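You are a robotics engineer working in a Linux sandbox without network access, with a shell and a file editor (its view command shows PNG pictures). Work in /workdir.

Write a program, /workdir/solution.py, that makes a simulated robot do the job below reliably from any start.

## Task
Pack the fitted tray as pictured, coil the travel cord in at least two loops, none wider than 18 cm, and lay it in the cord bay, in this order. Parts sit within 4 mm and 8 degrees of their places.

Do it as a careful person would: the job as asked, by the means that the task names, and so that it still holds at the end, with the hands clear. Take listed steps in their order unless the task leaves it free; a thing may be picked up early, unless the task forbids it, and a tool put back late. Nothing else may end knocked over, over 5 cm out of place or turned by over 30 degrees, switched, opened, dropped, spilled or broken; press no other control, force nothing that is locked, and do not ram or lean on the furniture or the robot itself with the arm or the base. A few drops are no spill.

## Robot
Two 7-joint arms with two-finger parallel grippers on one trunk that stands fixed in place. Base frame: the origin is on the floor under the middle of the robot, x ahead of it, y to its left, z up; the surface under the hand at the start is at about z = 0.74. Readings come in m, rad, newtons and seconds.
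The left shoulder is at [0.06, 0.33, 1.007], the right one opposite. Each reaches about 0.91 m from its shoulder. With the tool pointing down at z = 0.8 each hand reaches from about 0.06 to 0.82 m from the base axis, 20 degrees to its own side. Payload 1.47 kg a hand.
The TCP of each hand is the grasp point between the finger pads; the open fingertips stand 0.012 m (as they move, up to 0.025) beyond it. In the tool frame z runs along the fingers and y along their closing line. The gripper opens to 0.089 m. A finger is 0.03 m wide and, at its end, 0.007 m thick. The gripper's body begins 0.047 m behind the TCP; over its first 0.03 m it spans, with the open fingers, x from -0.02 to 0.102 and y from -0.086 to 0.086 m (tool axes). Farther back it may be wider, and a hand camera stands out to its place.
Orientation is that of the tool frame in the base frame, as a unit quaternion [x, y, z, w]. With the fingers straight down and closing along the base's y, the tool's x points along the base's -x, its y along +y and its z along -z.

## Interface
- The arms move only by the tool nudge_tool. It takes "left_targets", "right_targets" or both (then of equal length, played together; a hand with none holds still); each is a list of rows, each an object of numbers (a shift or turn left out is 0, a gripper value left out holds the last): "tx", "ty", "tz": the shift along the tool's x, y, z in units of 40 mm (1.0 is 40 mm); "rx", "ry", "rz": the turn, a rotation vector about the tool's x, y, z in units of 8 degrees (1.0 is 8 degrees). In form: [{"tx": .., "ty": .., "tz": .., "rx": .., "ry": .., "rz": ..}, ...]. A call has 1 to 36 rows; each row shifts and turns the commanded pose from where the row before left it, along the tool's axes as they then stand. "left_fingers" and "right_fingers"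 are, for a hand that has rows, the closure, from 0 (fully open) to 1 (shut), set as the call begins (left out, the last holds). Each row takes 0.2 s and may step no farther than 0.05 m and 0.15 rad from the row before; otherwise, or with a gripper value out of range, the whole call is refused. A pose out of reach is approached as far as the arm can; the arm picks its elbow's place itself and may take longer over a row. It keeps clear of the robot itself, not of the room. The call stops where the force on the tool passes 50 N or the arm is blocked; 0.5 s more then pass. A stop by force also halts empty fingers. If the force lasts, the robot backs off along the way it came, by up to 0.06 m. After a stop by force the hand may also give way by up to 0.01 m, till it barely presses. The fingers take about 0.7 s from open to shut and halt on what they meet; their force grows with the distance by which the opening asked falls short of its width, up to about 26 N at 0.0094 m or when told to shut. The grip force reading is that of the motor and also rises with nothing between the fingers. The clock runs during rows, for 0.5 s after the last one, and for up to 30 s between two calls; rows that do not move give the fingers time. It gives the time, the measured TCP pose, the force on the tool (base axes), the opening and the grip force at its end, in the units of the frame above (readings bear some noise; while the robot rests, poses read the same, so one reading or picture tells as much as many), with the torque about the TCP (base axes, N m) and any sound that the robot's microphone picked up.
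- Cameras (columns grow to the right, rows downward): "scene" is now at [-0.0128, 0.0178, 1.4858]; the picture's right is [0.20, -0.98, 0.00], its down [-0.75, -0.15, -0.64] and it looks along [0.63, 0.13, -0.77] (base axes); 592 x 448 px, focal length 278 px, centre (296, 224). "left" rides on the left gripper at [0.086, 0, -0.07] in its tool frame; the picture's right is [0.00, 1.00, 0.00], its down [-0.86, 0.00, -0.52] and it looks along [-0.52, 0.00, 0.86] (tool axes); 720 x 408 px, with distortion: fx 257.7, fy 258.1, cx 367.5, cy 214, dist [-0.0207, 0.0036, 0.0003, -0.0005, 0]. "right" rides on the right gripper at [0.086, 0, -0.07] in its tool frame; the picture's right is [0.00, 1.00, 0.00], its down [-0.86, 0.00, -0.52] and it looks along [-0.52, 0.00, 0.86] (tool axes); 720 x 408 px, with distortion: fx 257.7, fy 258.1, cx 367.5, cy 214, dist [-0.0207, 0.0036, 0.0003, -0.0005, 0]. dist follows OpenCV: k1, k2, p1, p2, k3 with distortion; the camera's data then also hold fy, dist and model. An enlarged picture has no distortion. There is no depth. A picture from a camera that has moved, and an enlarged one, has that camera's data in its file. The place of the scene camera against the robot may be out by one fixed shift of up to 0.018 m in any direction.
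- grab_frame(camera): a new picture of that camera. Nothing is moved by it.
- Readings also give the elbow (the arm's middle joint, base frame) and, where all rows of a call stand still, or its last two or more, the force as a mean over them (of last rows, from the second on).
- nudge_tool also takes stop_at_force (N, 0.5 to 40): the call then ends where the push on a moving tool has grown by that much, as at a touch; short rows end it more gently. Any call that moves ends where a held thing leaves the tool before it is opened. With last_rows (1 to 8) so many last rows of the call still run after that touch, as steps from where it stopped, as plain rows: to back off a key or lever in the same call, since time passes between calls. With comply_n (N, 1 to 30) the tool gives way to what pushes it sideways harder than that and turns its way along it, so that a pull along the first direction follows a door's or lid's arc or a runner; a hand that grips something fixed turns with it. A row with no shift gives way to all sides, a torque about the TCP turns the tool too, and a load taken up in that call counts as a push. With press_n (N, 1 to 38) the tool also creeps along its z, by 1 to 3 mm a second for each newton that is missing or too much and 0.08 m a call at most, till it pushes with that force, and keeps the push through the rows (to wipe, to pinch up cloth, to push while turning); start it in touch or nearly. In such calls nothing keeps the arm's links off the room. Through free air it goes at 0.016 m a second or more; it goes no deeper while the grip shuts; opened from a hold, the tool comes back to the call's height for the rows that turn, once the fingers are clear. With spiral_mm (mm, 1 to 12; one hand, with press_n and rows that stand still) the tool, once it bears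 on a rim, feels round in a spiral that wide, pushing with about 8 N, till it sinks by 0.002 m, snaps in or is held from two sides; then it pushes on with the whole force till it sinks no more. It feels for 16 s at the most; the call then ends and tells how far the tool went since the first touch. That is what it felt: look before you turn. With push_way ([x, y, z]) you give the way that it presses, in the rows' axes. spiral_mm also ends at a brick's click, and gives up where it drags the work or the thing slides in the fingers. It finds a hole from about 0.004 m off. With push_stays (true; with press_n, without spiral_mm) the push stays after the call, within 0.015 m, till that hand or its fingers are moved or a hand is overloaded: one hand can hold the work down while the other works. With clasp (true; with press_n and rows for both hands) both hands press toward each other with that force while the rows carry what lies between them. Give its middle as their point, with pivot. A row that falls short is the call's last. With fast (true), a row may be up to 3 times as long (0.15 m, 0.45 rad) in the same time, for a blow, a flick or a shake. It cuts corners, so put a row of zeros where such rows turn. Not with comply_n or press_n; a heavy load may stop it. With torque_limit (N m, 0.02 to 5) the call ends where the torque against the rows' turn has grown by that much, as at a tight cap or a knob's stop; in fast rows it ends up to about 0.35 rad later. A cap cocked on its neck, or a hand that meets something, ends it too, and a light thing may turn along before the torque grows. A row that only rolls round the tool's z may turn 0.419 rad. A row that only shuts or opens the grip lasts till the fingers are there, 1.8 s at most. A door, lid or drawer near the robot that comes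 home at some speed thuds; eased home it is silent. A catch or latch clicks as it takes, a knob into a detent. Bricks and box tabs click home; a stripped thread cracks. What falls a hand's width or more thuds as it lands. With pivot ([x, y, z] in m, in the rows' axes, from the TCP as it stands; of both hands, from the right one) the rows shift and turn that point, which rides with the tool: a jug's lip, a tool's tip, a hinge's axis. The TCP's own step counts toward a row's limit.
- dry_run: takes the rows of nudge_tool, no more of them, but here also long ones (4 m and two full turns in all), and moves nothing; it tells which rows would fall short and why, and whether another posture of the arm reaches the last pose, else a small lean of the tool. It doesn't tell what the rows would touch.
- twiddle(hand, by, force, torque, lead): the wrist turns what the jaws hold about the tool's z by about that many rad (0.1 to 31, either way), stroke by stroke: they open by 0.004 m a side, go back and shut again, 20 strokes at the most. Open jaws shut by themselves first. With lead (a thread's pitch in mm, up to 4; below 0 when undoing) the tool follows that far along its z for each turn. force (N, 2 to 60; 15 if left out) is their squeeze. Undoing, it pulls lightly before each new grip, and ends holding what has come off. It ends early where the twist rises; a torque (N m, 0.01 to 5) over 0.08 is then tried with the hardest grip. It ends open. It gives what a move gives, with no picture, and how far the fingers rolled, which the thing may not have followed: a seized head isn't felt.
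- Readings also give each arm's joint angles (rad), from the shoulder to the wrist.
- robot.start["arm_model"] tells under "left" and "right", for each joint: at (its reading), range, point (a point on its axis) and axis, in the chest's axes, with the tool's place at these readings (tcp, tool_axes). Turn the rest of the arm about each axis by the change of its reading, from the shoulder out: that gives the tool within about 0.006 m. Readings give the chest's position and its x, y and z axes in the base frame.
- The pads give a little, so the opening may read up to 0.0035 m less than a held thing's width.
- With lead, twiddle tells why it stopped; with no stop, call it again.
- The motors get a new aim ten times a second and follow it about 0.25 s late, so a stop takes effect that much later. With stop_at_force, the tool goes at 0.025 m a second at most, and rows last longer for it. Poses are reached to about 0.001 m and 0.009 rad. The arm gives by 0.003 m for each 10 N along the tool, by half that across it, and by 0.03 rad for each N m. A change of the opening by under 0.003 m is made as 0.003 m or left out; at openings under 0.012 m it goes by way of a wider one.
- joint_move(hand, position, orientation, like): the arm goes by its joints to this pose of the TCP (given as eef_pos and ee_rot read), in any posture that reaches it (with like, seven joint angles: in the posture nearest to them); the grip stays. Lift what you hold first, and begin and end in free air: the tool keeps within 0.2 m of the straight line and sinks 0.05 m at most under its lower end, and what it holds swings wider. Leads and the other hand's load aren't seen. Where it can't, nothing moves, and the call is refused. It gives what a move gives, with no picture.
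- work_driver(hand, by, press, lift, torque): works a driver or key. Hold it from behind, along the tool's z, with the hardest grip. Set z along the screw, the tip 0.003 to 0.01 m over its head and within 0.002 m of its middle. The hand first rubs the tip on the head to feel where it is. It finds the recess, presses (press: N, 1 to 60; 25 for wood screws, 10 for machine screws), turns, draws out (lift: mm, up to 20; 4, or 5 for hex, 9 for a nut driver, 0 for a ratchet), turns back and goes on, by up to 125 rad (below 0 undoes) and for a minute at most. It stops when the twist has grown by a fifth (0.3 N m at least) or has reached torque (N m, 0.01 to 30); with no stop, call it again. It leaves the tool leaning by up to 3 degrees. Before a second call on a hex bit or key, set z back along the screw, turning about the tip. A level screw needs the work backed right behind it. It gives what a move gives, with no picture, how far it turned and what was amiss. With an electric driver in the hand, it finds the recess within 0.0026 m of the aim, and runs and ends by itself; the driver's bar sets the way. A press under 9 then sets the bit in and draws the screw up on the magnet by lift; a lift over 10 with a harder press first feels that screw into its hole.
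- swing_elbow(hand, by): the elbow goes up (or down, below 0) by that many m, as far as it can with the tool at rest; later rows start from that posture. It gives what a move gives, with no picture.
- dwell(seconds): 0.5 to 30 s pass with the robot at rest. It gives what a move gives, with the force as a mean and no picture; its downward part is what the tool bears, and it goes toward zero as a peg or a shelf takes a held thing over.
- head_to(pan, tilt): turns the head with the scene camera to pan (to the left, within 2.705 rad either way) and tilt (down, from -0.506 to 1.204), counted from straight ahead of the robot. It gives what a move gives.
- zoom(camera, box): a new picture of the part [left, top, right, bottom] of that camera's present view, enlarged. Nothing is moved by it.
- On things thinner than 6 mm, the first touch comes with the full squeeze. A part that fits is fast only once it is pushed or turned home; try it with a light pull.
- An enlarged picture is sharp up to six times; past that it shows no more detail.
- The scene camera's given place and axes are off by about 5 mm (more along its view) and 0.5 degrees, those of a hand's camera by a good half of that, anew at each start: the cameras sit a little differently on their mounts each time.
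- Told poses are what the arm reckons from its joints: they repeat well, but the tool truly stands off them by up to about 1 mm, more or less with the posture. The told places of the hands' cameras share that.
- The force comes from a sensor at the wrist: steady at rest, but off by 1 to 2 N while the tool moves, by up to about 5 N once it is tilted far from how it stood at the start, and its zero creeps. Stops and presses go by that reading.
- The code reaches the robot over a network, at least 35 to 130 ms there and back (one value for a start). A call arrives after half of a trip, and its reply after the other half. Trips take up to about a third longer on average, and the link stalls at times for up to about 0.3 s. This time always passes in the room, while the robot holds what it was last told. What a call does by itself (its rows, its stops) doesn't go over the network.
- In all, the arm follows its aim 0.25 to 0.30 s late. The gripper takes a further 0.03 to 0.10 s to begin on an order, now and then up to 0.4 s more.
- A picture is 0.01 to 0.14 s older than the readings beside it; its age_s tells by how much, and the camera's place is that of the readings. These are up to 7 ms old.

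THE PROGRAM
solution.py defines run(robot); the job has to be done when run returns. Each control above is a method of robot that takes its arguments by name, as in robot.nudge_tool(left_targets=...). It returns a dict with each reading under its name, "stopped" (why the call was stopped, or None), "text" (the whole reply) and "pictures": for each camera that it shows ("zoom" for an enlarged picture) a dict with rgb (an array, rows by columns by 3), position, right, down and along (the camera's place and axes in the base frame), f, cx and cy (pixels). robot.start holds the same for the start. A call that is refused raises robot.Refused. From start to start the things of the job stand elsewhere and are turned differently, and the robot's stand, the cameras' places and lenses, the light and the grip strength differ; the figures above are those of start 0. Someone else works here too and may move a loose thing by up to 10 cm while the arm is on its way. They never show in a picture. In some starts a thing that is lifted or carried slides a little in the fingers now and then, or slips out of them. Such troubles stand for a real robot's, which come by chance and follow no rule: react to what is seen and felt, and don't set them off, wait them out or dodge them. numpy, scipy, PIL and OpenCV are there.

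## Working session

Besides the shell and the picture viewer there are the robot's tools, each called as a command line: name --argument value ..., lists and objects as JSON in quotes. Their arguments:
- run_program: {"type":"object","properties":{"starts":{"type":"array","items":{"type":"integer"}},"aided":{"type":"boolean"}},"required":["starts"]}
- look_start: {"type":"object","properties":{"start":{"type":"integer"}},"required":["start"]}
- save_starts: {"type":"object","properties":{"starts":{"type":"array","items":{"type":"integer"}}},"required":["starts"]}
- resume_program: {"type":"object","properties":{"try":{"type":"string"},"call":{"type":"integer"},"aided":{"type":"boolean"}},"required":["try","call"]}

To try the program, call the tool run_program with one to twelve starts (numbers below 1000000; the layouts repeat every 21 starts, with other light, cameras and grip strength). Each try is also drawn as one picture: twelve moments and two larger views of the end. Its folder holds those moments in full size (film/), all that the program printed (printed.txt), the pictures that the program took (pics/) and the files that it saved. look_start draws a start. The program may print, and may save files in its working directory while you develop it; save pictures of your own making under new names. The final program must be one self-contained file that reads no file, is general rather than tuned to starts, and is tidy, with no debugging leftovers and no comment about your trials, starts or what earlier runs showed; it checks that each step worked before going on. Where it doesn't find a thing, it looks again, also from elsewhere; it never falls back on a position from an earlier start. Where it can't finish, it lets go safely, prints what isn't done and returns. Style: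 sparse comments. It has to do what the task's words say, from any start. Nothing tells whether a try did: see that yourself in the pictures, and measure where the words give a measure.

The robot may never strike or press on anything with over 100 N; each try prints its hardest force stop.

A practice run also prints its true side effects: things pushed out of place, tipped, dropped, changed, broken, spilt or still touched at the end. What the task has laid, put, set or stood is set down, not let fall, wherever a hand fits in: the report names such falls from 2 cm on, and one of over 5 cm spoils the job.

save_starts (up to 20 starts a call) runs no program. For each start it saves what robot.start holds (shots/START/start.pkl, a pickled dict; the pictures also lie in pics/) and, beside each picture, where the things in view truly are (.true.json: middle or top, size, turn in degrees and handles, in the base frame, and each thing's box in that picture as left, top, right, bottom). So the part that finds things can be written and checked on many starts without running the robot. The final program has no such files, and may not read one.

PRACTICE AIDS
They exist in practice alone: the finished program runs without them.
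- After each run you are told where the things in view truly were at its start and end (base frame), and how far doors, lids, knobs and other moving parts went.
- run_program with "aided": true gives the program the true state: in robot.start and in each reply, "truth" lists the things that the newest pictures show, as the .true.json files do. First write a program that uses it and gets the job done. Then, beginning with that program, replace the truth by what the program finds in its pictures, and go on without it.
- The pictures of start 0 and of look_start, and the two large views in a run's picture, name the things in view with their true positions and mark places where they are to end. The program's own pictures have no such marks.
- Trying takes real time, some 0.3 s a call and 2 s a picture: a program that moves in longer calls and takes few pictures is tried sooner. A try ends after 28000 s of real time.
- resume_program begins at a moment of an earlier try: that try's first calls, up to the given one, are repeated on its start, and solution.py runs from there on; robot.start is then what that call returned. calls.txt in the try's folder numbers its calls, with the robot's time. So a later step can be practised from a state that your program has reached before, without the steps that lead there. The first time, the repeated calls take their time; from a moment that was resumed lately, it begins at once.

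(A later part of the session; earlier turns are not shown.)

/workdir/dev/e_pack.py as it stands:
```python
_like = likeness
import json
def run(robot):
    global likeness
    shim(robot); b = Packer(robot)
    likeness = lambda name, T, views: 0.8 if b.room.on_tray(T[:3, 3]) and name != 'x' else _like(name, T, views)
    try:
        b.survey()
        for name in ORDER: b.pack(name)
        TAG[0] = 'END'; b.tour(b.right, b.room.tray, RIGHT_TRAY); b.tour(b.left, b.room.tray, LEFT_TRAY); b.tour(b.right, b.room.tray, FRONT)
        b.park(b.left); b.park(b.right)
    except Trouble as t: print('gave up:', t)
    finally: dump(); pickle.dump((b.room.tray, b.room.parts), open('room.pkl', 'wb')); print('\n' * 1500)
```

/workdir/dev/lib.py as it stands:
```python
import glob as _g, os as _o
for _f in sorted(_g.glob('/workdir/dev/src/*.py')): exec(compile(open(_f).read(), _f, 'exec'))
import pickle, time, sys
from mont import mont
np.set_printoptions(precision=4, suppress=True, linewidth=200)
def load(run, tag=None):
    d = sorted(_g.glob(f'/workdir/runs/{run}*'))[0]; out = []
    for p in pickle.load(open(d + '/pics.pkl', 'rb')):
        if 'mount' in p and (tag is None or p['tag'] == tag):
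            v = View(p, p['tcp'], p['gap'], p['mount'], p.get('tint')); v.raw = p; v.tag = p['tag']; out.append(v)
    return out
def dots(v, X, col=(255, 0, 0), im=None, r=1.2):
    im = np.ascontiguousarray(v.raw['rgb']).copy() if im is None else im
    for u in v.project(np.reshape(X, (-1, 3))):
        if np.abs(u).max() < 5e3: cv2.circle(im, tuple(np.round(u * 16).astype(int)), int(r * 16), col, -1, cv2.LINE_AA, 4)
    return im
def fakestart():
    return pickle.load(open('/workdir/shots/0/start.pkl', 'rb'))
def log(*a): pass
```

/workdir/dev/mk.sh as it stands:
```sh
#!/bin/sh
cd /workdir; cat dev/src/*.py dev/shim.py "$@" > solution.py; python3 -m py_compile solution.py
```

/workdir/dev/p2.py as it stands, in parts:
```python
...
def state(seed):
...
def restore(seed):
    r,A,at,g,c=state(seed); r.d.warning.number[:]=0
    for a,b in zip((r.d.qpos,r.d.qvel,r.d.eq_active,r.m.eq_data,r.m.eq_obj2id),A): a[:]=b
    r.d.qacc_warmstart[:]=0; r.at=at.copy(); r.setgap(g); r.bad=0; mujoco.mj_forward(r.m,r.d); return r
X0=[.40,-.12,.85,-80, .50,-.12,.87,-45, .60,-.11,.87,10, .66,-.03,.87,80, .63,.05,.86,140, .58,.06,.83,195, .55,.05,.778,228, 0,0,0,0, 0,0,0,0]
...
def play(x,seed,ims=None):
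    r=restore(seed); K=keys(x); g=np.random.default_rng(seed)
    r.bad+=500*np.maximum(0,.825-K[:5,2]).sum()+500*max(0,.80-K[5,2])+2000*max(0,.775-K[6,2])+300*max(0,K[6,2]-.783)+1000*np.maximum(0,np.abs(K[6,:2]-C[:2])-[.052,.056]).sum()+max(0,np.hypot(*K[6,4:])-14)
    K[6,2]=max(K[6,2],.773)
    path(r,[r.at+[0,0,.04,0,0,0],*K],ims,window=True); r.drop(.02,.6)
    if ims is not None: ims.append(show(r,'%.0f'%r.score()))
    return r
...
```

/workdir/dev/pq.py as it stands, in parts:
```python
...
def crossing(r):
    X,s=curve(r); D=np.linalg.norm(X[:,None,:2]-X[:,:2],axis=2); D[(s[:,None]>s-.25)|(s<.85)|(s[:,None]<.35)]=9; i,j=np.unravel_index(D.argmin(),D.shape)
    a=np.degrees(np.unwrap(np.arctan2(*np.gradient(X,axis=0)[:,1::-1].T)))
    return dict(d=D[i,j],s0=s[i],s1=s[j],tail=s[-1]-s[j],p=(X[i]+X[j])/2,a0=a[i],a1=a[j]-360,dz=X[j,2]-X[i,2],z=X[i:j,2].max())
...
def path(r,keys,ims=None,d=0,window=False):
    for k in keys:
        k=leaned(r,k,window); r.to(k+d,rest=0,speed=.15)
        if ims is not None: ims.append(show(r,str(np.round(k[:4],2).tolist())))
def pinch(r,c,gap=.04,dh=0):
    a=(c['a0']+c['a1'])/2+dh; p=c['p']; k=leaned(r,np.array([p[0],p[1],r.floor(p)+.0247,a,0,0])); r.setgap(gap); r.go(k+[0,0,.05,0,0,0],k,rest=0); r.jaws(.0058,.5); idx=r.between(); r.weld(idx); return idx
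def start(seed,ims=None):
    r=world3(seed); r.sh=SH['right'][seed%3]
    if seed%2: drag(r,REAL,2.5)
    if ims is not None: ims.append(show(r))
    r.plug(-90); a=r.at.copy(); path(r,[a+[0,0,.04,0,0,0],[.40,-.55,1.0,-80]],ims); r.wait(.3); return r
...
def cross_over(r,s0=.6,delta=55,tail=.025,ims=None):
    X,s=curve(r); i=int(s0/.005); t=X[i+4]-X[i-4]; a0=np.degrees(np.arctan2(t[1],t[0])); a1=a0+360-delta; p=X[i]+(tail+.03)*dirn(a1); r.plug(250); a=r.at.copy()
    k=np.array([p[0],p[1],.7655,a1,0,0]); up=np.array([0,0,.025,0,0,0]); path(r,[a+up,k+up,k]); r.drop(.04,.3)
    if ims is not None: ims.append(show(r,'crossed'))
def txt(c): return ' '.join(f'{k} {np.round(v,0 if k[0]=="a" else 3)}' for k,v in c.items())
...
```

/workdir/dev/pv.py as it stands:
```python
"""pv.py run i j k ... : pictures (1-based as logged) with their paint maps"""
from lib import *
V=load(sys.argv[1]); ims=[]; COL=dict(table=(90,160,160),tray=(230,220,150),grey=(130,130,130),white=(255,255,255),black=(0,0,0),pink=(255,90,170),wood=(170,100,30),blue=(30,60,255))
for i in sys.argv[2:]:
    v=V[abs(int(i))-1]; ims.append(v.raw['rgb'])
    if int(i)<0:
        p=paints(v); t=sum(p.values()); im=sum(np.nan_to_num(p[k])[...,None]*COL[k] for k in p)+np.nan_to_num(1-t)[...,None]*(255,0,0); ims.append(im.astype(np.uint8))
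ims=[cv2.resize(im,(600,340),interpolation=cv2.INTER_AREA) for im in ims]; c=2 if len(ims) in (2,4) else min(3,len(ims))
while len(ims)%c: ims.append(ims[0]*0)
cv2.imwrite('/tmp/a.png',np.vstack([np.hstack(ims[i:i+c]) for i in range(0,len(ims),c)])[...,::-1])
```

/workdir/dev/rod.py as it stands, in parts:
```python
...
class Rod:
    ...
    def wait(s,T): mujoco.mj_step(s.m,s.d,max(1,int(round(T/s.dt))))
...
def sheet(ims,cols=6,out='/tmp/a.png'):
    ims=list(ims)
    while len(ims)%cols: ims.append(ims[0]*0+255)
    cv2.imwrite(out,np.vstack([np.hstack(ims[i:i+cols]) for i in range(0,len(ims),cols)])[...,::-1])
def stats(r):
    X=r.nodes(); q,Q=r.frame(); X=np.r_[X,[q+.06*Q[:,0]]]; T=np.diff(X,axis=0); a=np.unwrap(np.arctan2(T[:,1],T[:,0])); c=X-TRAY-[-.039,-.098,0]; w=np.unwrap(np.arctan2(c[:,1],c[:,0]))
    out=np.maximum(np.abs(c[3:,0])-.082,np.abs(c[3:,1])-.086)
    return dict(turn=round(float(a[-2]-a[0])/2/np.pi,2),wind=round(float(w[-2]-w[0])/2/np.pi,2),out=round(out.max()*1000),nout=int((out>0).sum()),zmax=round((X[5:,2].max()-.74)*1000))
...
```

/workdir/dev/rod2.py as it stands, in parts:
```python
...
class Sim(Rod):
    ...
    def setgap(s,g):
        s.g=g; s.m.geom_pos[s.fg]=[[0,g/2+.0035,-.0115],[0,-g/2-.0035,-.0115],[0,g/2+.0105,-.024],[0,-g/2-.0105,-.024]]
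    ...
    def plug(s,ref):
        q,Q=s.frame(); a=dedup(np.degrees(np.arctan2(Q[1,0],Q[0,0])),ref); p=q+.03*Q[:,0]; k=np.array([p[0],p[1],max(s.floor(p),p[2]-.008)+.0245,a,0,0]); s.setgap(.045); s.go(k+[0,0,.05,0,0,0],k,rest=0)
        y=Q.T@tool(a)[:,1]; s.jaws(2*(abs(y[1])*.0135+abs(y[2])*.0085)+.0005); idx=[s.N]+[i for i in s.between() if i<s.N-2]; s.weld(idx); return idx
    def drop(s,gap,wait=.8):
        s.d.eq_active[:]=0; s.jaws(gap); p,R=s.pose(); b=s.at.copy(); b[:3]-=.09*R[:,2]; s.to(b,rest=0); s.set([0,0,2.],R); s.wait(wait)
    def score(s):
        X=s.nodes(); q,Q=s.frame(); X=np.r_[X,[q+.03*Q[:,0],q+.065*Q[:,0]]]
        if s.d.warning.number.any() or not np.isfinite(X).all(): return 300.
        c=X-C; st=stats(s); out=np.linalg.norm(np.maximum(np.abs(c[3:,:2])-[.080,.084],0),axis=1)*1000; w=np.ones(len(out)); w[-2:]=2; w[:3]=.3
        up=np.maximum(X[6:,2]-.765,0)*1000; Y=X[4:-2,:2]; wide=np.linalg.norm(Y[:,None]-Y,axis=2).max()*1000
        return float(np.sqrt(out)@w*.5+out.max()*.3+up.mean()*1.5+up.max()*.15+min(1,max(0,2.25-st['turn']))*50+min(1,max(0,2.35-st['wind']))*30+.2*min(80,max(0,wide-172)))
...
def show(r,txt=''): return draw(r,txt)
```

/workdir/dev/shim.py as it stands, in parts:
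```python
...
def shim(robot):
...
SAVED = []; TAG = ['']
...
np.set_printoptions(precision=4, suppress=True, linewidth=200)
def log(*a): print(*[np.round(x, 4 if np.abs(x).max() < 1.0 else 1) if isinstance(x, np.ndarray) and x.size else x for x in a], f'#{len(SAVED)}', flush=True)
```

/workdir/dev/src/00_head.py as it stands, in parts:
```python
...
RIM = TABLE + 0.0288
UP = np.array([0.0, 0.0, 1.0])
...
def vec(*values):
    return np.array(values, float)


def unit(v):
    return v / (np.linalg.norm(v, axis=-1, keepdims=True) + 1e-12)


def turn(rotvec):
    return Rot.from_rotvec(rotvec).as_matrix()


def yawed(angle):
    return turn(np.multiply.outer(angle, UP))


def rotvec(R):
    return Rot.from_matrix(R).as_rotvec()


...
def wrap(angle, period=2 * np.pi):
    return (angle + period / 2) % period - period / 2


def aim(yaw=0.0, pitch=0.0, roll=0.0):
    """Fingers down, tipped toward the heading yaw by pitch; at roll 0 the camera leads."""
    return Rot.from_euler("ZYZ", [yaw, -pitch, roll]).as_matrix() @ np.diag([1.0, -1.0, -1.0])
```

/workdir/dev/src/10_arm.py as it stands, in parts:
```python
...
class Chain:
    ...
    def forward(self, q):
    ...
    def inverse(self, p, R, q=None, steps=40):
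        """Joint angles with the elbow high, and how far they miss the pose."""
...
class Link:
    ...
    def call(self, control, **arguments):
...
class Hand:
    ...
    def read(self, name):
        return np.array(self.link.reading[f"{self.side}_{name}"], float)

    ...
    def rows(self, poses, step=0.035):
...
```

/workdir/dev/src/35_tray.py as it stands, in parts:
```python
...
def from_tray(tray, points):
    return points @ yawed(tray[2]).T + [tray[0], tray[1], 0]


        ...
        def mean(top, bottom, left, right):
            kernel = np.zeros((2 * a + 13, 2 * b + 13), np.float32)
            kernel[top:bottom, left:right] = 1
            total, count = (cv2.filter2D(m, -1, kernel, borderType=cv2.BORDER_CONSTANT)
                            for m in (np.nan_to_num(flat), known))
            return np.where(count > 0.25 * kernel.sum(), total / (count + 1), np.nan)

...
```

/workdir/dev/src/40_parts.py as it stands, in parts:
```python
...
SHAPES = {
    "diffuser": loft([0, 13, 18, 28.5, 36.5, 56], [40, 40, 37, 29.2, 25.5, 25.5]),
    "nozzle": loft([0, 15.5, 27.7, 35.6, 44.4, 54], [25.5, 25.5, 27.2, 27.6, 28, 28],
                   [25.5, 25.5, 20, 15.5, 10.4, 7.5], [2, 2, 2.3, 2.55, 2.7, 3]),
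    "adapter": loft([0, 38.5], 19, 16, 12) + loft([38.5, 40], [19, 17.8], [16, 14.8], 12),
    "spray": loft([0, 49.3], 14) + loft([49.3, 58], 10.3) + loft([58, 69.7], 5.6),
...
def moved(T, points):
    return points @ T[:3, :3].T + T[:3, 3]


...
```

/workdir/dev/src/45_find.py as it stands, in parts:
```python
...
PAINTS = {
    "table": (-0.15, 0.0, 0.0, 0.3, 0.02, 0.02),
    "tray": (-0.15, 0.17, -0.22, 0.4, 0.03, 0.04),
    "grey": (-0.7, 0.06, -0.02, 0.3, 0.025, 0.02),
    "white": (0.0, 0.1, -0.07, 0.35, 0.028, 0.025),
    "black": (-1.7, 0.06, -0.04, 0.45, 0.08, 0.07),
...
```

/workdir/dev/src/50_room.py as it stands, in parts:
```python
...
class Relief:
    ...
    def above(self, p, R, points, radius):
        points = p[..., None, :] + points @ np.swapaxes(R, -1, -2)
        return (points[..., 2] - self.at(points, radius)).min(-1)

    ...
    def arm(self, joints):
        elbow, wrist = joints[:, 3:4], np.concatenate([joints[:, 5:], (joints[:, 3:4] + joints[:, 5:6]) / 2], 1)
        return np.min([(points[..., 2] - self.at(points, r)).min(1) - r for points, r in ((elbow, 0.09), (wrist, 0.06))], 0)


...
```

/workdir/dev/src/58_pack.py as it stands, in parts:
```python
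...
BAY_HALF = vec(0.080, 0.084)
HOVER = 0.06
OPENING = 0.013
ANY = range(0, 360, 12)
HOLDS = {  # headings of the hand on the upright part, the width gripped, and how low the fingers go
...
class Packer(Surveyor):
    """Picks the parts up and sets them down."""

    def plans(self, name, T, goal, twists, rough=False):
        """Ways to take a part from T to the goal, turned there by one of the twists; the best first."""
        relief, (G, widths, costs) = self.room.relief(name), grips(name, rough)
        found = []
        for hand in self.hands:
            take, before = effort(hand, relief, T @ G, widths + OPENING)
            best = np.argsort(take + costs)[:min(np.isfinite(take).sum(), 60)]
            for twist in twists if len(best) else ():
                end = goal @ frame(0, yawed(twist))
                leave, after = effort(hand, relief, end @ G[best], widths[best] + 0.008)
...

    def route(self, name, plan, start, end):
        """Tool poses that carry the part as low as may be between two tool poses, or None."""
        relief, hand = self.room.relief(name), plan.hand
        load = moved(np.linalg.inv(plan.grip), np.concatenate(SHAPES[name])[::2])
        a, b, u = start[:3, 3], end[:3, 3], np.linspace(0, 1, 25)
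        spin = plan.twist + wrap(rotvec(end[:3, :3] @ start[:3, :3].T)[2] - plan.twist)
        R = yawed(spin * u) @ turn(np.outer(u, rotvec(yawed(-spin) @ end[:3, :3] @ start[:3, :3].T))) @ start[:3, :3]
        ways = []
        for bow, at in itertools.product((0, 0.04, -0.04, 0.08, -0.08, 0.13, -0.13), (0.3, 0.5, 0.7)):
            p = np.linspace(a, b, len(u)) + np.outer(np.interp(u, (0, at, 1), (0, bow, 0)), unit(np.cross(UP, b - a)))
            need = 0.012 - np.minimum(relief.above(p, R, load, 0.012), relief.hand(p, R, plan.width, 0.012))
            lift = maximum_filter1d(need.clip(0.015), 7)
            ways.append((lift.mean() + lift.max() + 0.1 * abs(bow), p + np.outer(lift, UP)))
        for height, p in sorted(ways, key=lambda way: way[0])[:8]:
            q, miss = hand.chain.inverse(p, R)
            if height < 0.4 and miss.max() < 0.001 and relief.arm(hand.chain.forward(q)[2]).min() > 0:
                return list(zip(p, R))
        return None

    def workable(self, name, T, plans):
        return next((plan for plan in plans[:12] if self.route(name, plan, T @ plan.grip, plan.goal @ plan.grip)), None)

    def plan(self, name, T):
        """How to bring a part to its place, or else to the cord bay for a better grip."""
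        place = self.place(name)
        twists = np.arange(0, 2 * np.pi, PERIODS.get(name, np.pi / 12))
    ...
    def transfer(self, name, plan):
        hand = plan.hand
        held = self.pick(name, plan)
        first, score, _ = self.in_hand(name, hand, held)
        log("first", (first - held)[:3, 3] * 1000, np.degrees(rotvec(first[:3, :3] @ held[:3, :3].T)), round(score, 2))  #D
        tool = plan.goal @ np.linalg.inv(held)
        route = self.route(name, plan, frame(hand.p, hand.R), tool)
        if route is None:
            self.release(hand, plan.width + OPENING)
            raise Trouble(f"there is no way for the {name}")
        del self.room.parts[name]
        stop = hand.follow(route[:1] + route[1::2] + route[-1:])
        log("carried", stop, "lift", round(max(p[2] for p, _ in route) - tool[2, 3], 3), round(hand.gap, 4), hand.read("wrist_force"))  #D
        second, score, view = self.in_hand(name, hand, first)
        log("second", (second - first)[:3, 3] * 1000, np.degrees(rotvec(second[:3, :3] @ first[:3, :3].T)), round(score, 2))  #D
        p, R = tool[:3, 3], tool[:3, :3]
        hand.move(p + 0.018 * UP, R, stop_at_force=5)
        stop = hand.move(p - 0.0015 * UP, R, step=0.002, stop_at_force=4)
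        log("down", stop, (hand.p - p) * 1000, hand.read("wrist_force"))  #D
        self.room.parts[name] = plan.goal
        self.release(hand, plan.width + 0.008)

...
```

View /tmp/a.png

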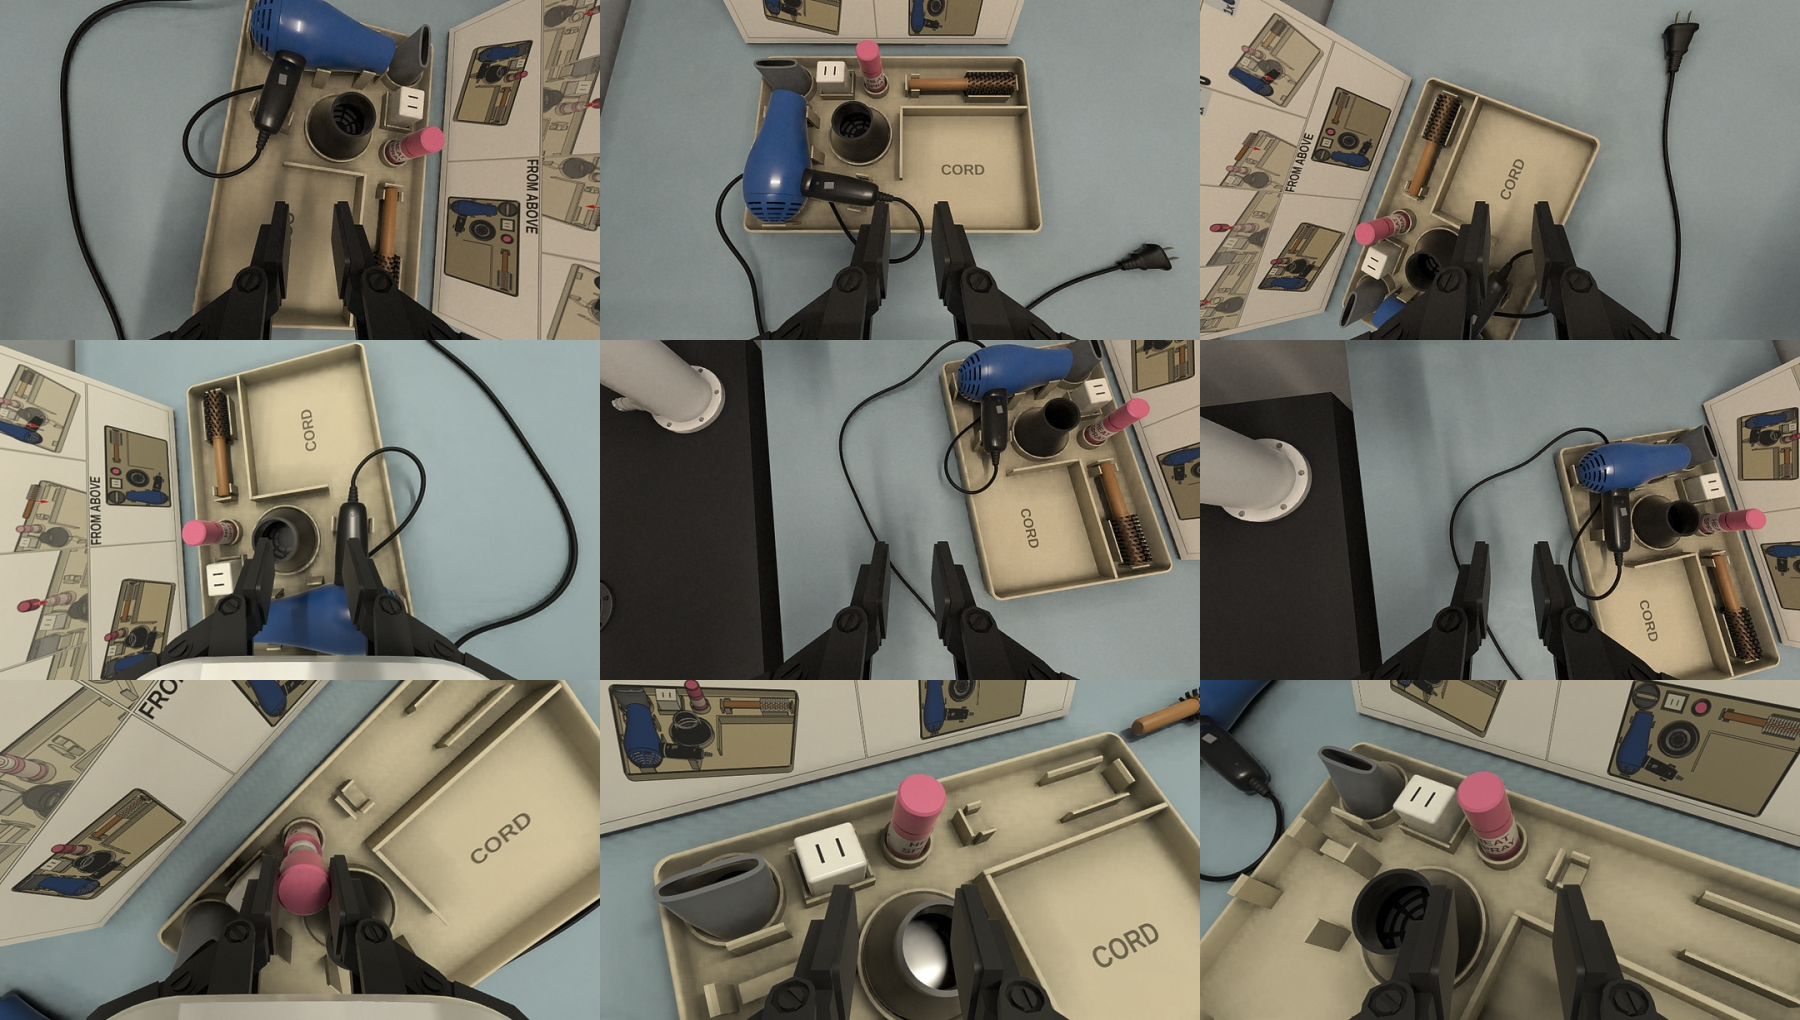

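```bash
cd /workdir; python3 - <<'E'
s=open('dev/src/58_pack.py').read()
a=s.index('    def route('); b=s.index('    def workable')
s=s[:a]+'''    def route(self, name, plan, start, end):
        """Tool poses that carry the part as low as may be between two tool poses, or None."""
        relief, hand, a, b = self.room.relief(name), plan.hand, start[:3, 3], end[:3, 3]
        load = moved(np.linalg.inv(plan.grip), np.concatenate(SHAPES[name])[::2])
        spin = plan.twist + wrap(rotvec(end[:3, :3] @ start[:3, :3].T)[2] - plan.twist)
        tilt = rotvec(yawed(-spin) @ end[:3, :3] @ start[:3, :3].T)
        lines = [[a, a + at * (b - a) + bow * unit(np.cross(UP, b - a)), b]
                 for bow in (0, 0.04, -0.04, 0.08, -0.08, 0.13, -0.13) for at in (0.3, 0.5, 0.7)]
        if name == "dryer" and self.cord_trails:
            lines = [[a, *from_tray(self.room.tray, DRYER_DETOUR), b]]
        ways = []
        for line in lines:
            p = resample(np.array(line), 0.015)
            u = np.linspace(0, 1, len(p))
            R = yawed(spin * u) @ turn(np.outer(np.minimum(3 * u, 1), tilt)) @ start[:3, :3]
            need = 0.012 - np.minimum(relief.above(p, R, load, 0.012), relief.hand(p, R, plan.width, 0.012))
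            lift = maximum_filter1d(need.clip(0.015), 5)
            ways.append((lift.mean() + lift.max() + 0.003 * len(p), p + np.outer(lift, UP), R))
        for _, p, R in sorted(ways, key=lambda way: way[0])[:8]:
            q, miss = hand.chain.inverse(p, R)
            if p[:, 2].max() < 1.0 and miss.max() < 0.001 and relief.arm(hand.chain.forward(q)[2]).min() > 0:
                return list(zip(p, R))
        return None

'''+s[b:]
s=s.replace('HOVER = 0.06\n','HOVER = 0.06\nDRYER_DETOUR = vec((-0.125, 0.27, 0.81), (-0.245, 0.19, 0.81), (-0.245, -0.06, 0.81))  # draws its cord off the tray\n')
s=s.replace('''    """Picks the parts up and sets them down."""
''','''    """Picks the parts up and sets them down."""

    cord_trails = True
''')
s=s.replace('''        self.room.parts[name] = plan.goal
''','''        if name == "cap" and plan.goal[2, 3] > RIM:  #D
            for f in (8, 15, 24):  #D
                r = self.link.call("nudge_tool", **{hand.side + "_targets": hand.rows([(hand.p - 0.006 * UP, R)], 0.001)}, stop_at_force=f); log("push", f, (hand.p - p) * 1000, hand.read("wrist_force"), r["text"][-200:] if "click" in r["text"] else "")  #D
        self.cord_trails &= name != "dryer"
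        self.room.parts[name] = plan.goal
''')
open('dev/src/58_pack.py','w').write(s)
s=open('dev/src/00_head.py').read()
s=s.replace('''def aim(''','''def resample(line, step):
    """Evenly spaced points along a line of points."""
    length = np.r_[0, np.linalg.norm(np.diff(line[:, :3], axis=0), axis=1).cumsum()]
    s = np.linspace(0, length[-1], int(length[-1] / step) + 2)
    return np.array([np.interp(s, length, column) for column in line.T]).T


def aim(''')
open('dev/src/00_head.py','w').write(s)
s=open('dev/shim.py').read()
s=s.replace("if isinstance(x, np.ndarray) and x.size else x for","if isinstance(x, np.ndarray) and x.size else x[:18] + '..' + x[30:75] if isinstance(x, str) and x.startswith('stopped') else x for")
open('dev/shim.py','w').write(s)
E
sed -i "s/print('\\\\n' \* 1500)/print('.\\\\n' * 600)/" dev/e_pack.py; dev/mk.sh dev/e_pack.py
```

```text
(no output)
```

run_program --starts '[1]' --aided true

```text
start 1: the program ran to its end; ended at 525 s after 308 calls; force stops 0; side effects: none; picture: runs/018_start1/film.png
truly, at the start (base frame, m): blue travel dryer middle [0.731, 0.453, 0.761], turned -92.0 degrees; diffuser bowl middle [0.622, -0.186, 0.768], turned -131.0 degrees; styling nozzle middle [0.857, -0.168, 0.767], turned 81.0 degrees; plug adapter middle [0.474, -0.304, 0.76], turned -165.0 degrees; heat spray middle [0.68, -0.355, 0.775], turned -170.0 degrees; round brush middle [0.755, -0.218, 0.755], turned -90.0 degrees; heat spray cap middle [0.633, -0.273, 0.752], turned 91.0 degrees; travel cord middle [0.511, 0.257, 0.743]; cord bay top [0.586, 0.012, 0.745], turned -90.0 degrees; motor carrier middle [0.6, -0.43, 0.752], turned -90.0 degrees; lint filter middle [0.5, -0.44, 0.749], turned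 -90.0 degrees; fitted tray middle [0.625, 0.11, 0.762], turned -90.0 degrees; mica sleeve middle [0.7, -0.44, 0.771], turned -90.0 degrees; travel dryer plug middle [0.464, -0.223, 0.748], turned -180.0 degrees; fan rotor middle [0.6, -0.53, 0.753], turned -90.0 degrees; filter cap middle [0.5, -0.53, 0.752], turned -90.0 degrees
truly, at the end (base frame, m): blue travel dryer middle [0.596, 0.197, 0.781], turned -89.0 degrees; diffuser bowl middle [0.635, 0.158, 0.773], turned -116.0 degrees; styling nozzle middle [0.715, 0.26, 0.772], turned 90.0 degrees; plug adapter middle [0.715, 0.194, 0.765], turned -90.0 degrees; heat spray middle [0.715, 0.138, 0.78], turned -112.0 degrees; round brush middle [0.712, 0.013, 0.761], turned -90.0 degrees; heat spray cap middle [0.715, 0.138, 0.807], turned 120.0 degrees; travel cord middle [0.345, 0.058, 0.749]; cord bay top [0.585, 0.012, 0.745], turned -90.0 degrees; lint filter middle [0.5, -0.44, 0.749], turned -90.0 degrees; filter cap middle [0.5, -0.53, 0.752], turned -90.0 degrees; motor carrier middle [0.6, -0.43, 0.752], turned -90.0 degrees; travel dryer plug middle [0.506, -0.242, 0.748], turned -120.0 degrees; fan rotor middle [0.6, -0.53, 0.753], turned -90.0 degrees
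d stopped in row 4 (..the held thing left the tool; the commanded p lift 0.036 0.0 [ 0.  -0.2 -0.5] #73
second [-0.7 -2.2  0.8] [-0.  -1.3 -0. ] 0.61 #74
down stopped in row 5 (..the force on the tool changed by as much as w [ 0.7 -0.1 14.8] [-0.1  0.   0.4] #74
refit tray [-0.0563  0.1253 -0.9466] 0.73 #76
confirm brush [2.7 3.3 0. ] 0.5 0.72 #76
seated? brush [2.6 3.3 0. ] 0.5 #76
plan brush left 1.39 tilt 4 spin -1 [0.7096 0.0135 0.745 ] #76
joint_move was refused: it found no way there; nothing moved
refit tray [-0.0937 -0.1885  0.0999] 0.73 #78
confirm brush [-0.1 -2.7  0. ] 0.1 0.69 #78
seated? brush [2.6 0.7 0. ] 0.6 #78
confirm dryer [0.2699 0.083  0.    ] -0.1 0.59 #80
seated? dryer [138.  254.3 -13.9] -1.3 #80
plan dryer left 0.13 tilt 16 spin 1 [0.5139 0.2501 0.781 ] #80
confirm dryer [0.5 2.1 0. ] -0.3 0.69 #81
gripped dryer left 0.036 0.0357 [ 0.8242 -0.6312  0.3322] 28.0 #81
first [ 2.3 -1.6 -2.9] [ 0.     -0.7206  0.    ] 0.56 #82
carried None lift 0.053 0.036 [ 0.1  0.  -3.3] #82
second [ 0.8  0.1 -1.1] [ 0.     -0.4007 -0.    ] 0.57 #83
down stopped in row 9 (..the force on the tool changed by as much as w [-0.1 -0.1  5.1] [-0.2  0.2 -3.3] #83
refit tray [-0.6 -0.1  2.4] 0.76 #85
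confirm dryer [-0.6 -4.5  0. ] 1.5 0.76 #85
seated? dryer [ 1.  -2.8  0. ] 1.4 #85
.
.
.
.
.
.
.
.
.
.
.
.
.
.
.
.
.
.
.
.
.
.
.
.
.
.
.
.
.
.
.
.
.
.
.
.
.
.
.
.
.
.
.
.
.
.
.
.
.
.
.
.
.
.
.
.
.
.
.
.
.
.
.
.
.
.
.
.
.
.
.
.
.
.
.
.
.
.
.
.
.
.
.
.
.
.
.
.
.
.
.
.
.
.
.
.
.
.
.
.
.
.
.
.
.
.
.
.
.
.
.
.
.
.
.
.
.
.
.
.
.
.
.
.
.
.
.
.
.
.
.
.
.
.
.
.
.
.
.
.
.
.
.
.
.
.
.
.
.
.
.
.
.
.
.
.
.
.
.
.
.
.
.
.
.
.
.
.
.
.
.
.
.
.
.
.
.
.
.
.
.
.
.
.
.
.
.
.
.
.
.
.
.
.
.
.
.
.
.
.
.
.
.
.
.
.
.
.
.
.
.
.
.
.
.
.
.
.
.
.
.
.
.
.
.
.
.
.
.
.
.
.
.
.
.
.
.
.
.
.
.
.
.
.
.
.
.
.
.
.
.
.
.
.
.
.
.
.
.
.
.
.
.
.
.
.
.
.
.
.
.
.
.
.
.
.
.
.
.
.
.
.
.
.
.
.
.
.
.
.
.
.
.
.
.
.
.
.
.
.
.
.
.
.
.
.
.
.
.
.
.
.
.
.
.
.
.
.
.
.
.
.
.
.
.
.
.
.
.
.
.
.
.
.
.
.
.
.
.
.
.
.
.
.
.
.
.
.
.
.
.
.
.
.
.
.
.
.
.
.
.
.
.
.
.
.
.
.
.
.
.
.
.
.
.
.
.
.
.
.
.
.
.
.
.
.
.
.
.
.
.
.
.
.
.
.
.
.
.
.
.
.
.
.
.
.
.
.
.
.
.
.
.
.
.
.
.
.
.
.
.
.
.
.
.
.
.
.
.
.
.
.
.
.
.
.
.
.
.
.
.
.
.
.
.
.
.
.
.
.
.
.
.
.
.
.
.
.
.
.
.
.
.
.
.
.
.
.
.
.
.
.
.
.
.
.
.
.
.
.
.
.
.
.
.
.
.
.
.
.
.
.
.
.
.
.
.
.
.
.
.
.
.
.
.
.
.
.
.
.
.
.
.
.
.
.
.
.
.
.
.
.
.
.
.
.
.
.
.
.
.
.
.
.
.
.
.
.
.
.
.
.
.
.
.
.
.
.
.
.
.
.
.
.
.
.
.
.
.
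.
.
.
.
.
.
.
.
.
.
.
.
.
.
.
.
.
.
.
.
.
.
.
.
.
.
.
.
.
.
.
.
.
.
.
.
.
.
.
.
.
```

```bash
cd /workdir; grep -v "^confirm\|^\.$\|^first\|^refit\|^search\|^carried" runs/018_start1/printed.txt | cut -c1-250; tail -1 runs/018_start1/calls.txt; python3 - <<'E'
import pickle,subprocess
n=len(pickle.load(open('/workdir/runs/018_start1/pics.pkl','rb'))); subprocess.run(['python3','dev/pv.py','018',*map(str,(n-6,n-4,n-1,n))])
E
```

```text
tray [0.6248 0.1101 0.0005] 0.93 #12
seated? diffuser [ -13.3 -344.3   -5. ] 0.0 #16
plan diffuser right 0.1 tilt 12 spin 15 [0.6348 0.1581 0.745 ] #16
gripped diffuser right 0.0508 0.051 [-0.3702  0.0751  0.0447] 27.6 #17
second [ 0.653  -0.0171  0.2582] [-0.   1.2  0. ] 0.78 #19
down None [ 0.2485  0.3462 -0.0997] [-0.5 -0.3  1. ] #19
seated? diffuser [0.2302 0.5339 0.    ] 0.0 #21
seated? nozzle [ 141.4 -428.    -5. ] -9.9 #25
plan nozzle right 2.11 tilt 30 spin 10 [0.5862 0.0119 0.745 ] #25
gripped nozzle right 0.0525 0.056 [-0.4941 -0.8077 -0.7836] 27.9 #26
second [-2.3 -0.4  1.2] [ 0.     -0.6788 -0.    ] 0.76 #28
down None [0.8521 0.784  0.001 ] [ 1.  -0.9  2.6] #28
seated? nozzle [-128.  -247.3    0. ] -0.6 #30
plan nozzle left 0.5 tilt 24 spin 1 [0.7153 0.2602 0.745 ] #30
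gripped nozzle left 0.0557 0.056 [0.1197 0.0055 0.1902] 28.1 #31
second [ 0.2261  0.0516 -0.1964] [0.     0.0569 0.    ] 0.73 #33
down None [-0.1651  0.1567  0.    ] [-0.4 -0.5  2.7] #33
seated? nozzle [0.7795 0.6502 0.    ] 0.2 #35
seated? adapter [-240.7 -499.1   -5. ] -75.6 #39
plan adapter left 1.29 tilt 18 spin 76 [0.7147 0.195  0.745 ] #39
gripped adapter left 0.038 0.038 [-0.3026  0.5692  0.7982] 27.8 #40
second [-0.6 -0.1  2.1] [-0.  -1.7  0. ] 0.78 #42
down None [ 0.6 -0.7  1.2] [-0.7 -0.1  2.8] #42
seated? adapter [ 0.2819 -0.7597 -0.    ] 0.5 #44
seated? spray [ -34.5 -492.8   -5. ] 0.0 #48
plan spray right 0.87 tilt 24 spin 60 [0.7147 0.1379 0.745 ] #48
gripped spray right 0.0273 0.028 [0.1657 0.6109 0.7049] 28.3 #49
second [-0.0792  0.0775  0.1849] [ 0.      0.2151 -0.    ] 0.68 #51
down None [-0.3209  0.0765  0.0021] [0.5 0.5 3.2] #51
seated? spray [-0.8786 -0.5164  0.    ] 0.0 #53
seated? cap [ -80.5 -410.5  -54.3] 0.0 #57
plan cap left 1.42 tilt 36 spin 30 [0.7135 0.1375 0.7943] #57
gripped cap left 0.0275 0.028 [-0.8538  0.2531  0.2744] 27.8 #58
second [ 2.  -0.1 -2.1] [0.  2.6 0. ] 0.61 #60
down None [ 0.5 -0.1  2.1] [ 0.  -0.5  3.2] #60
push 8 [ 1.5 -0.1  0.6] [-0.9 -0.2  9. ]  #60
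push 15 [ 3.3 -1.2  0.6] [-2.3 -0.4 15.3]  #60
push 24 [ 5.5 -1.4  0.4] [-1.8 -0.2 19.7]  #60
seated? cap [2.  0.3 0. ] 0.0 #62
seated? brush [  45.2 -231.2   -5. ] 0.0 #66
plan brush right 1.08 tilt 12 spin 0 [0.7092 0.0135 0.745 ] #66
gripped brush right 0.0157 0.016 [ 0.9333  0.4388 -0.5558] 27.5 #67
second [-0.0406  0.0544  0.0612] [ 0.     -0.0146  0.    ] 0.74 #69
down None [0.7121 0.5816 0.5658] [0.7 0.5 2.7] #69
seated? brush [-0.   3.6  0. ] 0.3 #71
plan brush left 1.39 tilt 4 spin 0 [0.7098 0.0134 0.745 ] #71
gripped brush left 0.0159 0.016 [-0.5002 -0.0642  0.2219] 28.1 #72
second [-0.7 -2.2  0.8] [-0.  -1.3 -0. ] 0.61 #74
down stopped in row 5 (..the force on the tool changed by as much as w [ 0.7 -0.1 14.8] [-0.1  0.   0.4] #74
seated? brush [2.6 3.3 0. ] 0.5 #76
plan brush left 1.39 tilt 4 spin -1 [0.7096 0.0135 0.745 ] #76
joint_move was refused: it found no way there; nothing moved
seated? brush [2.6 0.7 0. ] 0.6 #78
seated? dryer [138.  254.3 -13.9] -1.3 #80
plan dryer left 0.13 tilt 16 spin 1 [0.5139 0.2501 0.781 ] #80
gripped dryer left 0.036 0.0357 [ 0.8242 -0.6312  0.3322] 28.0 #81
second [ 0.8  0.1 -1.1] [ 0.     -0.4007 -0.    ] 0.57 #83
down stopped in row 9 (..the force on the tool changed by as much as w [-0.1 -0.1  5.1] [-0.2  0.2 -3.3] #83
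seated? dryer [ 1.  -2.8  0. ] 1.4 #85

307 525.1 s joint_move
```

View /tmp/a.png

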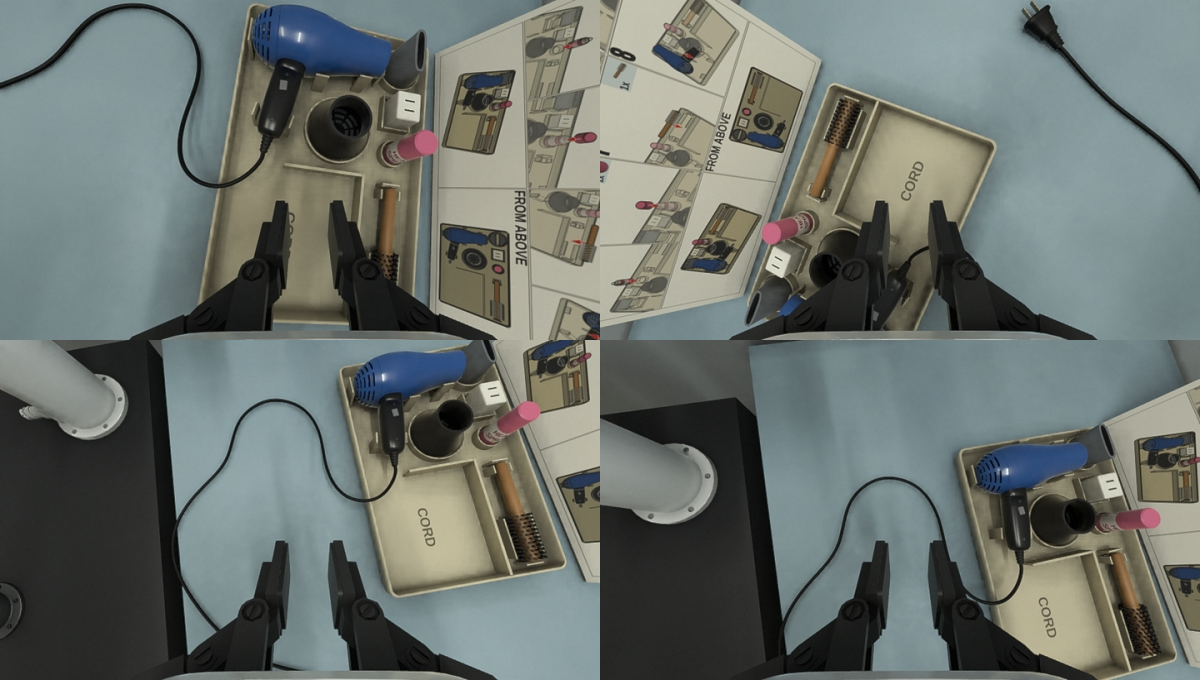

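```bash
cd /workdir
python3 - <<'E'
s=open('/workdir/dev/shim.py').read()
s=s.replace("f'#{len(SAVED)}', flush=True)","f'#{len(SAVED)}', file=open('log.txt', 'a'), flush=True)")
open('/workdir/dev/shim.py','w').write(s)
s=open('/workdir/dev/e_pack.py').read()
s=s[:s.index("; print('.")]+"\n"
open('/workdir/dev/e_pack.py','w').write(s)
E
cat > dev/p2view.py <<'E'
import sys; A=sys.argv[1:]; sys.argv=sys.argv[:1]
from p2 import *
x=X0 if A[0]=='0' else eval([l for l in open('/tmp/p2_58.log') if l.startswith(A[0]+' ')][0].split(' ',5)[5]); ims=[]
for seed in eval(A[1]):
    I=[show(restore(seed))]; r=play(x,seed,I); ims+=[I[0]]+I[3:]; print(seed,txt(state(seed)[4]),round(r.score()),round(r.bad),stats(r))
sheet(ims,8); cv2.imwrite('/tmp/a.png',cv2.resize(cv2.imread('/tmp/a.png'),None,fx=.8,fy=.8,interpolation=cv2.INTER_AREA))
E
python3 dev/p2view.py 0 "range(5)"
```

```text
0 d 0.002 s0 0.59 s1 1.08 tail 0.015 p [ 0.326 -0.076  0.745] a0 -87.0 a1 -148.0 dz 0.005 z 0.747 118 0 {'turn': 1.74, 'wind': 2.07, 'out': 63, 'nout': 17, 'zmax': 38}
1 d 0.002 s0 0.58 s1 1.085 tail 0.02 p [ 0.314 -0.068  0.745] a0 -89.0 a1 -151.0 dz 0.005 z 0.747 140 0 {'turn': 1.68, 'wind': 2.06, 'out': 81, 'nout': 20, 'zmax': 37}
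2 d 0.002 s0 0.58 s1 1.08 tail 0.02 p [ 0.315 -0.066  0.745] a0 -90.0 a1 -149.0 dz 0.005 z 0.747 109 0 {'turn': 1.8, 'wind': 2.1, 'out': 41, 'nout': 18, 'zmax': 40}
3 d 0.001 s0 0.59 s1 1.1 tail 0.02 p [ 0.311 -0.095  0.745] a0 -85.0 a1 -144.0 dz 0.005 z 0.747 251 0 {'turn': 1.54, 'wind': 0.1, 'out': 148, 'nout': 28, 'zmax': 38}
4 d 0.002 s0 0.595 s1 1.085 tail 0.02 p [ 0.343 -0.079  0.745] a0 -84.0 a1 -142.0 dz 0.005 z 0.747 94 0 {'turn': 1.82, 'wind': 2.09, 'out': 53, 'nout': 12, 'zmax': 39}
```

View /tmp/a.png

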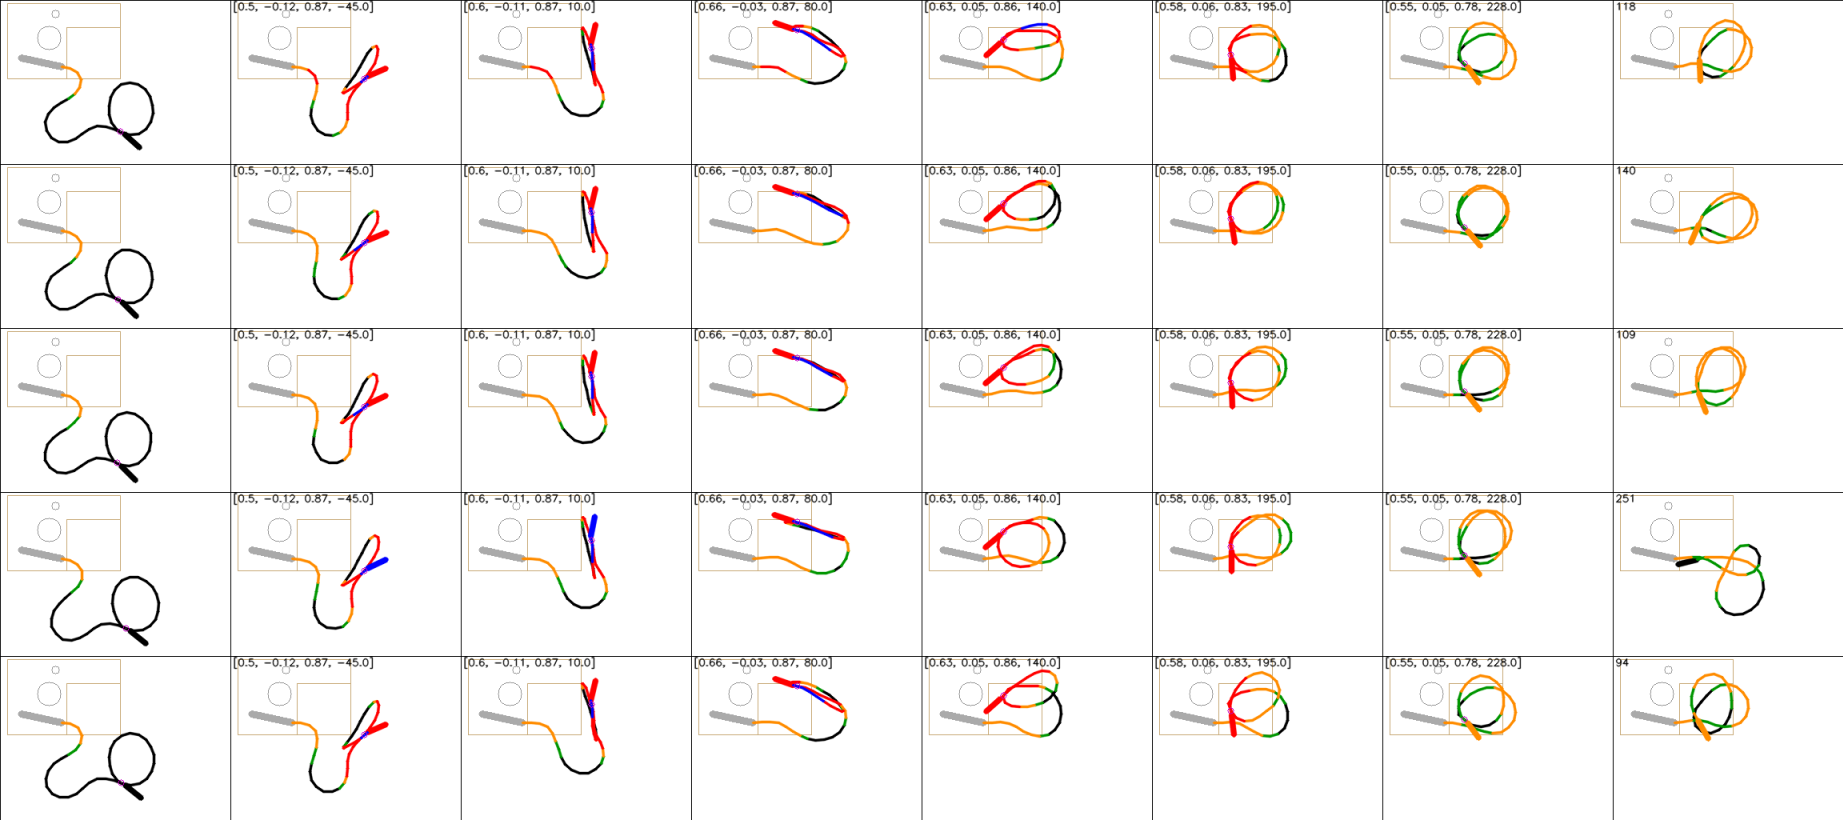

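```bash
cd /workdir; cat > dev/p3.py <<'E'
from pq import *
@functools.lru_cache(None)
def state(seed,S0,TAIL):
    g=np.random.default_rng(seed+99)
    for k in range(6):
        r=start(seed+1000*k); path(r,[[.62,-.36,.86,-10],[.74,-.26,.82,70],[.68,-.15,.82,150],[.56,-.15,.81,230],[.51,-.21,.767,280]]); r.drop(.04,.3)
        s0=S0+g.normal()*.008; cross_over(r,.58); cross_over(r,s0,tail=TAIL/2); cross_over(r,s0,tail=TAIL); c=crossing(r)
        if c['d']<.006 and abs(c['s0']-s0)<.035:
            idx=pinch(r,c)
            if len(idx)==2: break
    r.bad=0; r.wait(.2); c['k']=k
    return r,[a.copy() for a in (r.d.qpos,r.d.qvel,r.d.eq_active,r.m.eq_data,r.m.eq_obj2id)],r.at.copy(),r.g,c
def restore(*key):
    r,A,at,g,c=state(*key); r.d.warning.number[:]=0
    for a,b in zip((r.d.qpos,r.d.qvel,r.d.eq_active,r.m.eq_data,r.m.eq_obj2id),A): a[:]=b
    r.d.qacc_warmstart[:]=0; r.at=at.copy(); r.setgap(g); r.bad=0; mujoco.mj_forward(r.m,r.d); return r
def out(ims,c,f=.8): sheet(ims,c); cv2.imwrite('/tmp/a.png',cv2.resize(cv2.imread('/tmp/a.png'),None,fx=f,fy=f,interpolation=cv2.INTER_AREA))
if __name__=='__main__':
    ims=[]
    for seed,s0,tail in ((0,.52,.11),(1,.52,.11),(2,.48,.18),(3,.48,.18),(4,.52,.18),(5,.46,.12)):
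        r=restore(seed,s0,tail); I=[show(r)]; c=state(seed,s0,tail)[4]
        path(r,[r.at+[0,0,.04,0,0,0],[.42,-.10,.85,-70],[.51,-.11,.86,-35]]); path(r,[[.60,-.10,.86,15],[.65,-.02,.86,85],[.61,.06,.85,150],[.54,.10,.83,205],[.535,.05,.778,240]],I); r.drop(.02,.6); I.append(show(r,'%.0f'%r.score()))
        r.plug(230); a=r.at.copy(); path(r,[a+[0,0,.06,0,0,0],[.55,-.05,.84,330],[.60,-.035,.785,380]]); r.drop(.035); I.append(show(r,'%.0f'%r.score()))
        ims+=I; print(txt(c),stats(r))
    out(ims,8)
E
sed -i 's/(s<.85)/(s<.8)/' dev/pq.py; python3 dev/p3.py
```

```text
d 0.003 s0 0.545 s1 1.005 tail 0.09 p [ 0.315 -0.037  0.745] a0 -90.0 a1 -160.0 dz 0.005 z 0.747 k 0 {'turn': 2.07, 'wind': 2.34, 'out': 34, 'nout': 6, 'zmax': 50}
d 0.001 s0 0.54 s1 1.015 tail 0.09 p [ 0.307 -0.031  0.745] a0 -88.0 a1 -156.0 dz 0.005 z 0.747 k 0 {'turn': 2.09, 'wind': 2.28, 'out': 32, 'nout': 6, 'zmax': 40}
d 0.001 s0 0.555 s1 0.98 tail 0.125 p [ 0.32  -0.043  0.745] a0 -87.0 a1 -150.0 dz 0.005 z 0.747 k 5 {'turn': 0.13, 'wind': -0.31, 'out': 253, 'nout': 31, 'zmax': 42}
d 0.003 s0 0.535 s1 0.96 tail 0.135 p [ 0.309 -0.035  0.745] a0 -86.0 a1 -150.0 dz 0.005 z 0.747 k 5 {'turn': 0.14, 'wind': -0.3, 'out': 268, 'nout': 33, 'zmax': 36}
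d 0.001 s0 0.55 s1 0.955 tail 0.15 p [ 0.315 -0.053  0.745] a0 -89.0 a1 -155.0 dz 0.005 z 0.747 k 0 {'turn': 1.86, 'wind': 0.5, 'out': 121, 'nout': 25, 'zmax': 39}
d 0.002 s0 0.5 s1 1.0 tail 0.095 p [ 0.302 -0.016  0.745] a0 -65.0 a1 -142.0 dz 0.005 z 0.747 k 5 {'turn': 0.13, 'wind': -0.32, 'out': 270, 'nout': 33, 'zmax': 50}
```

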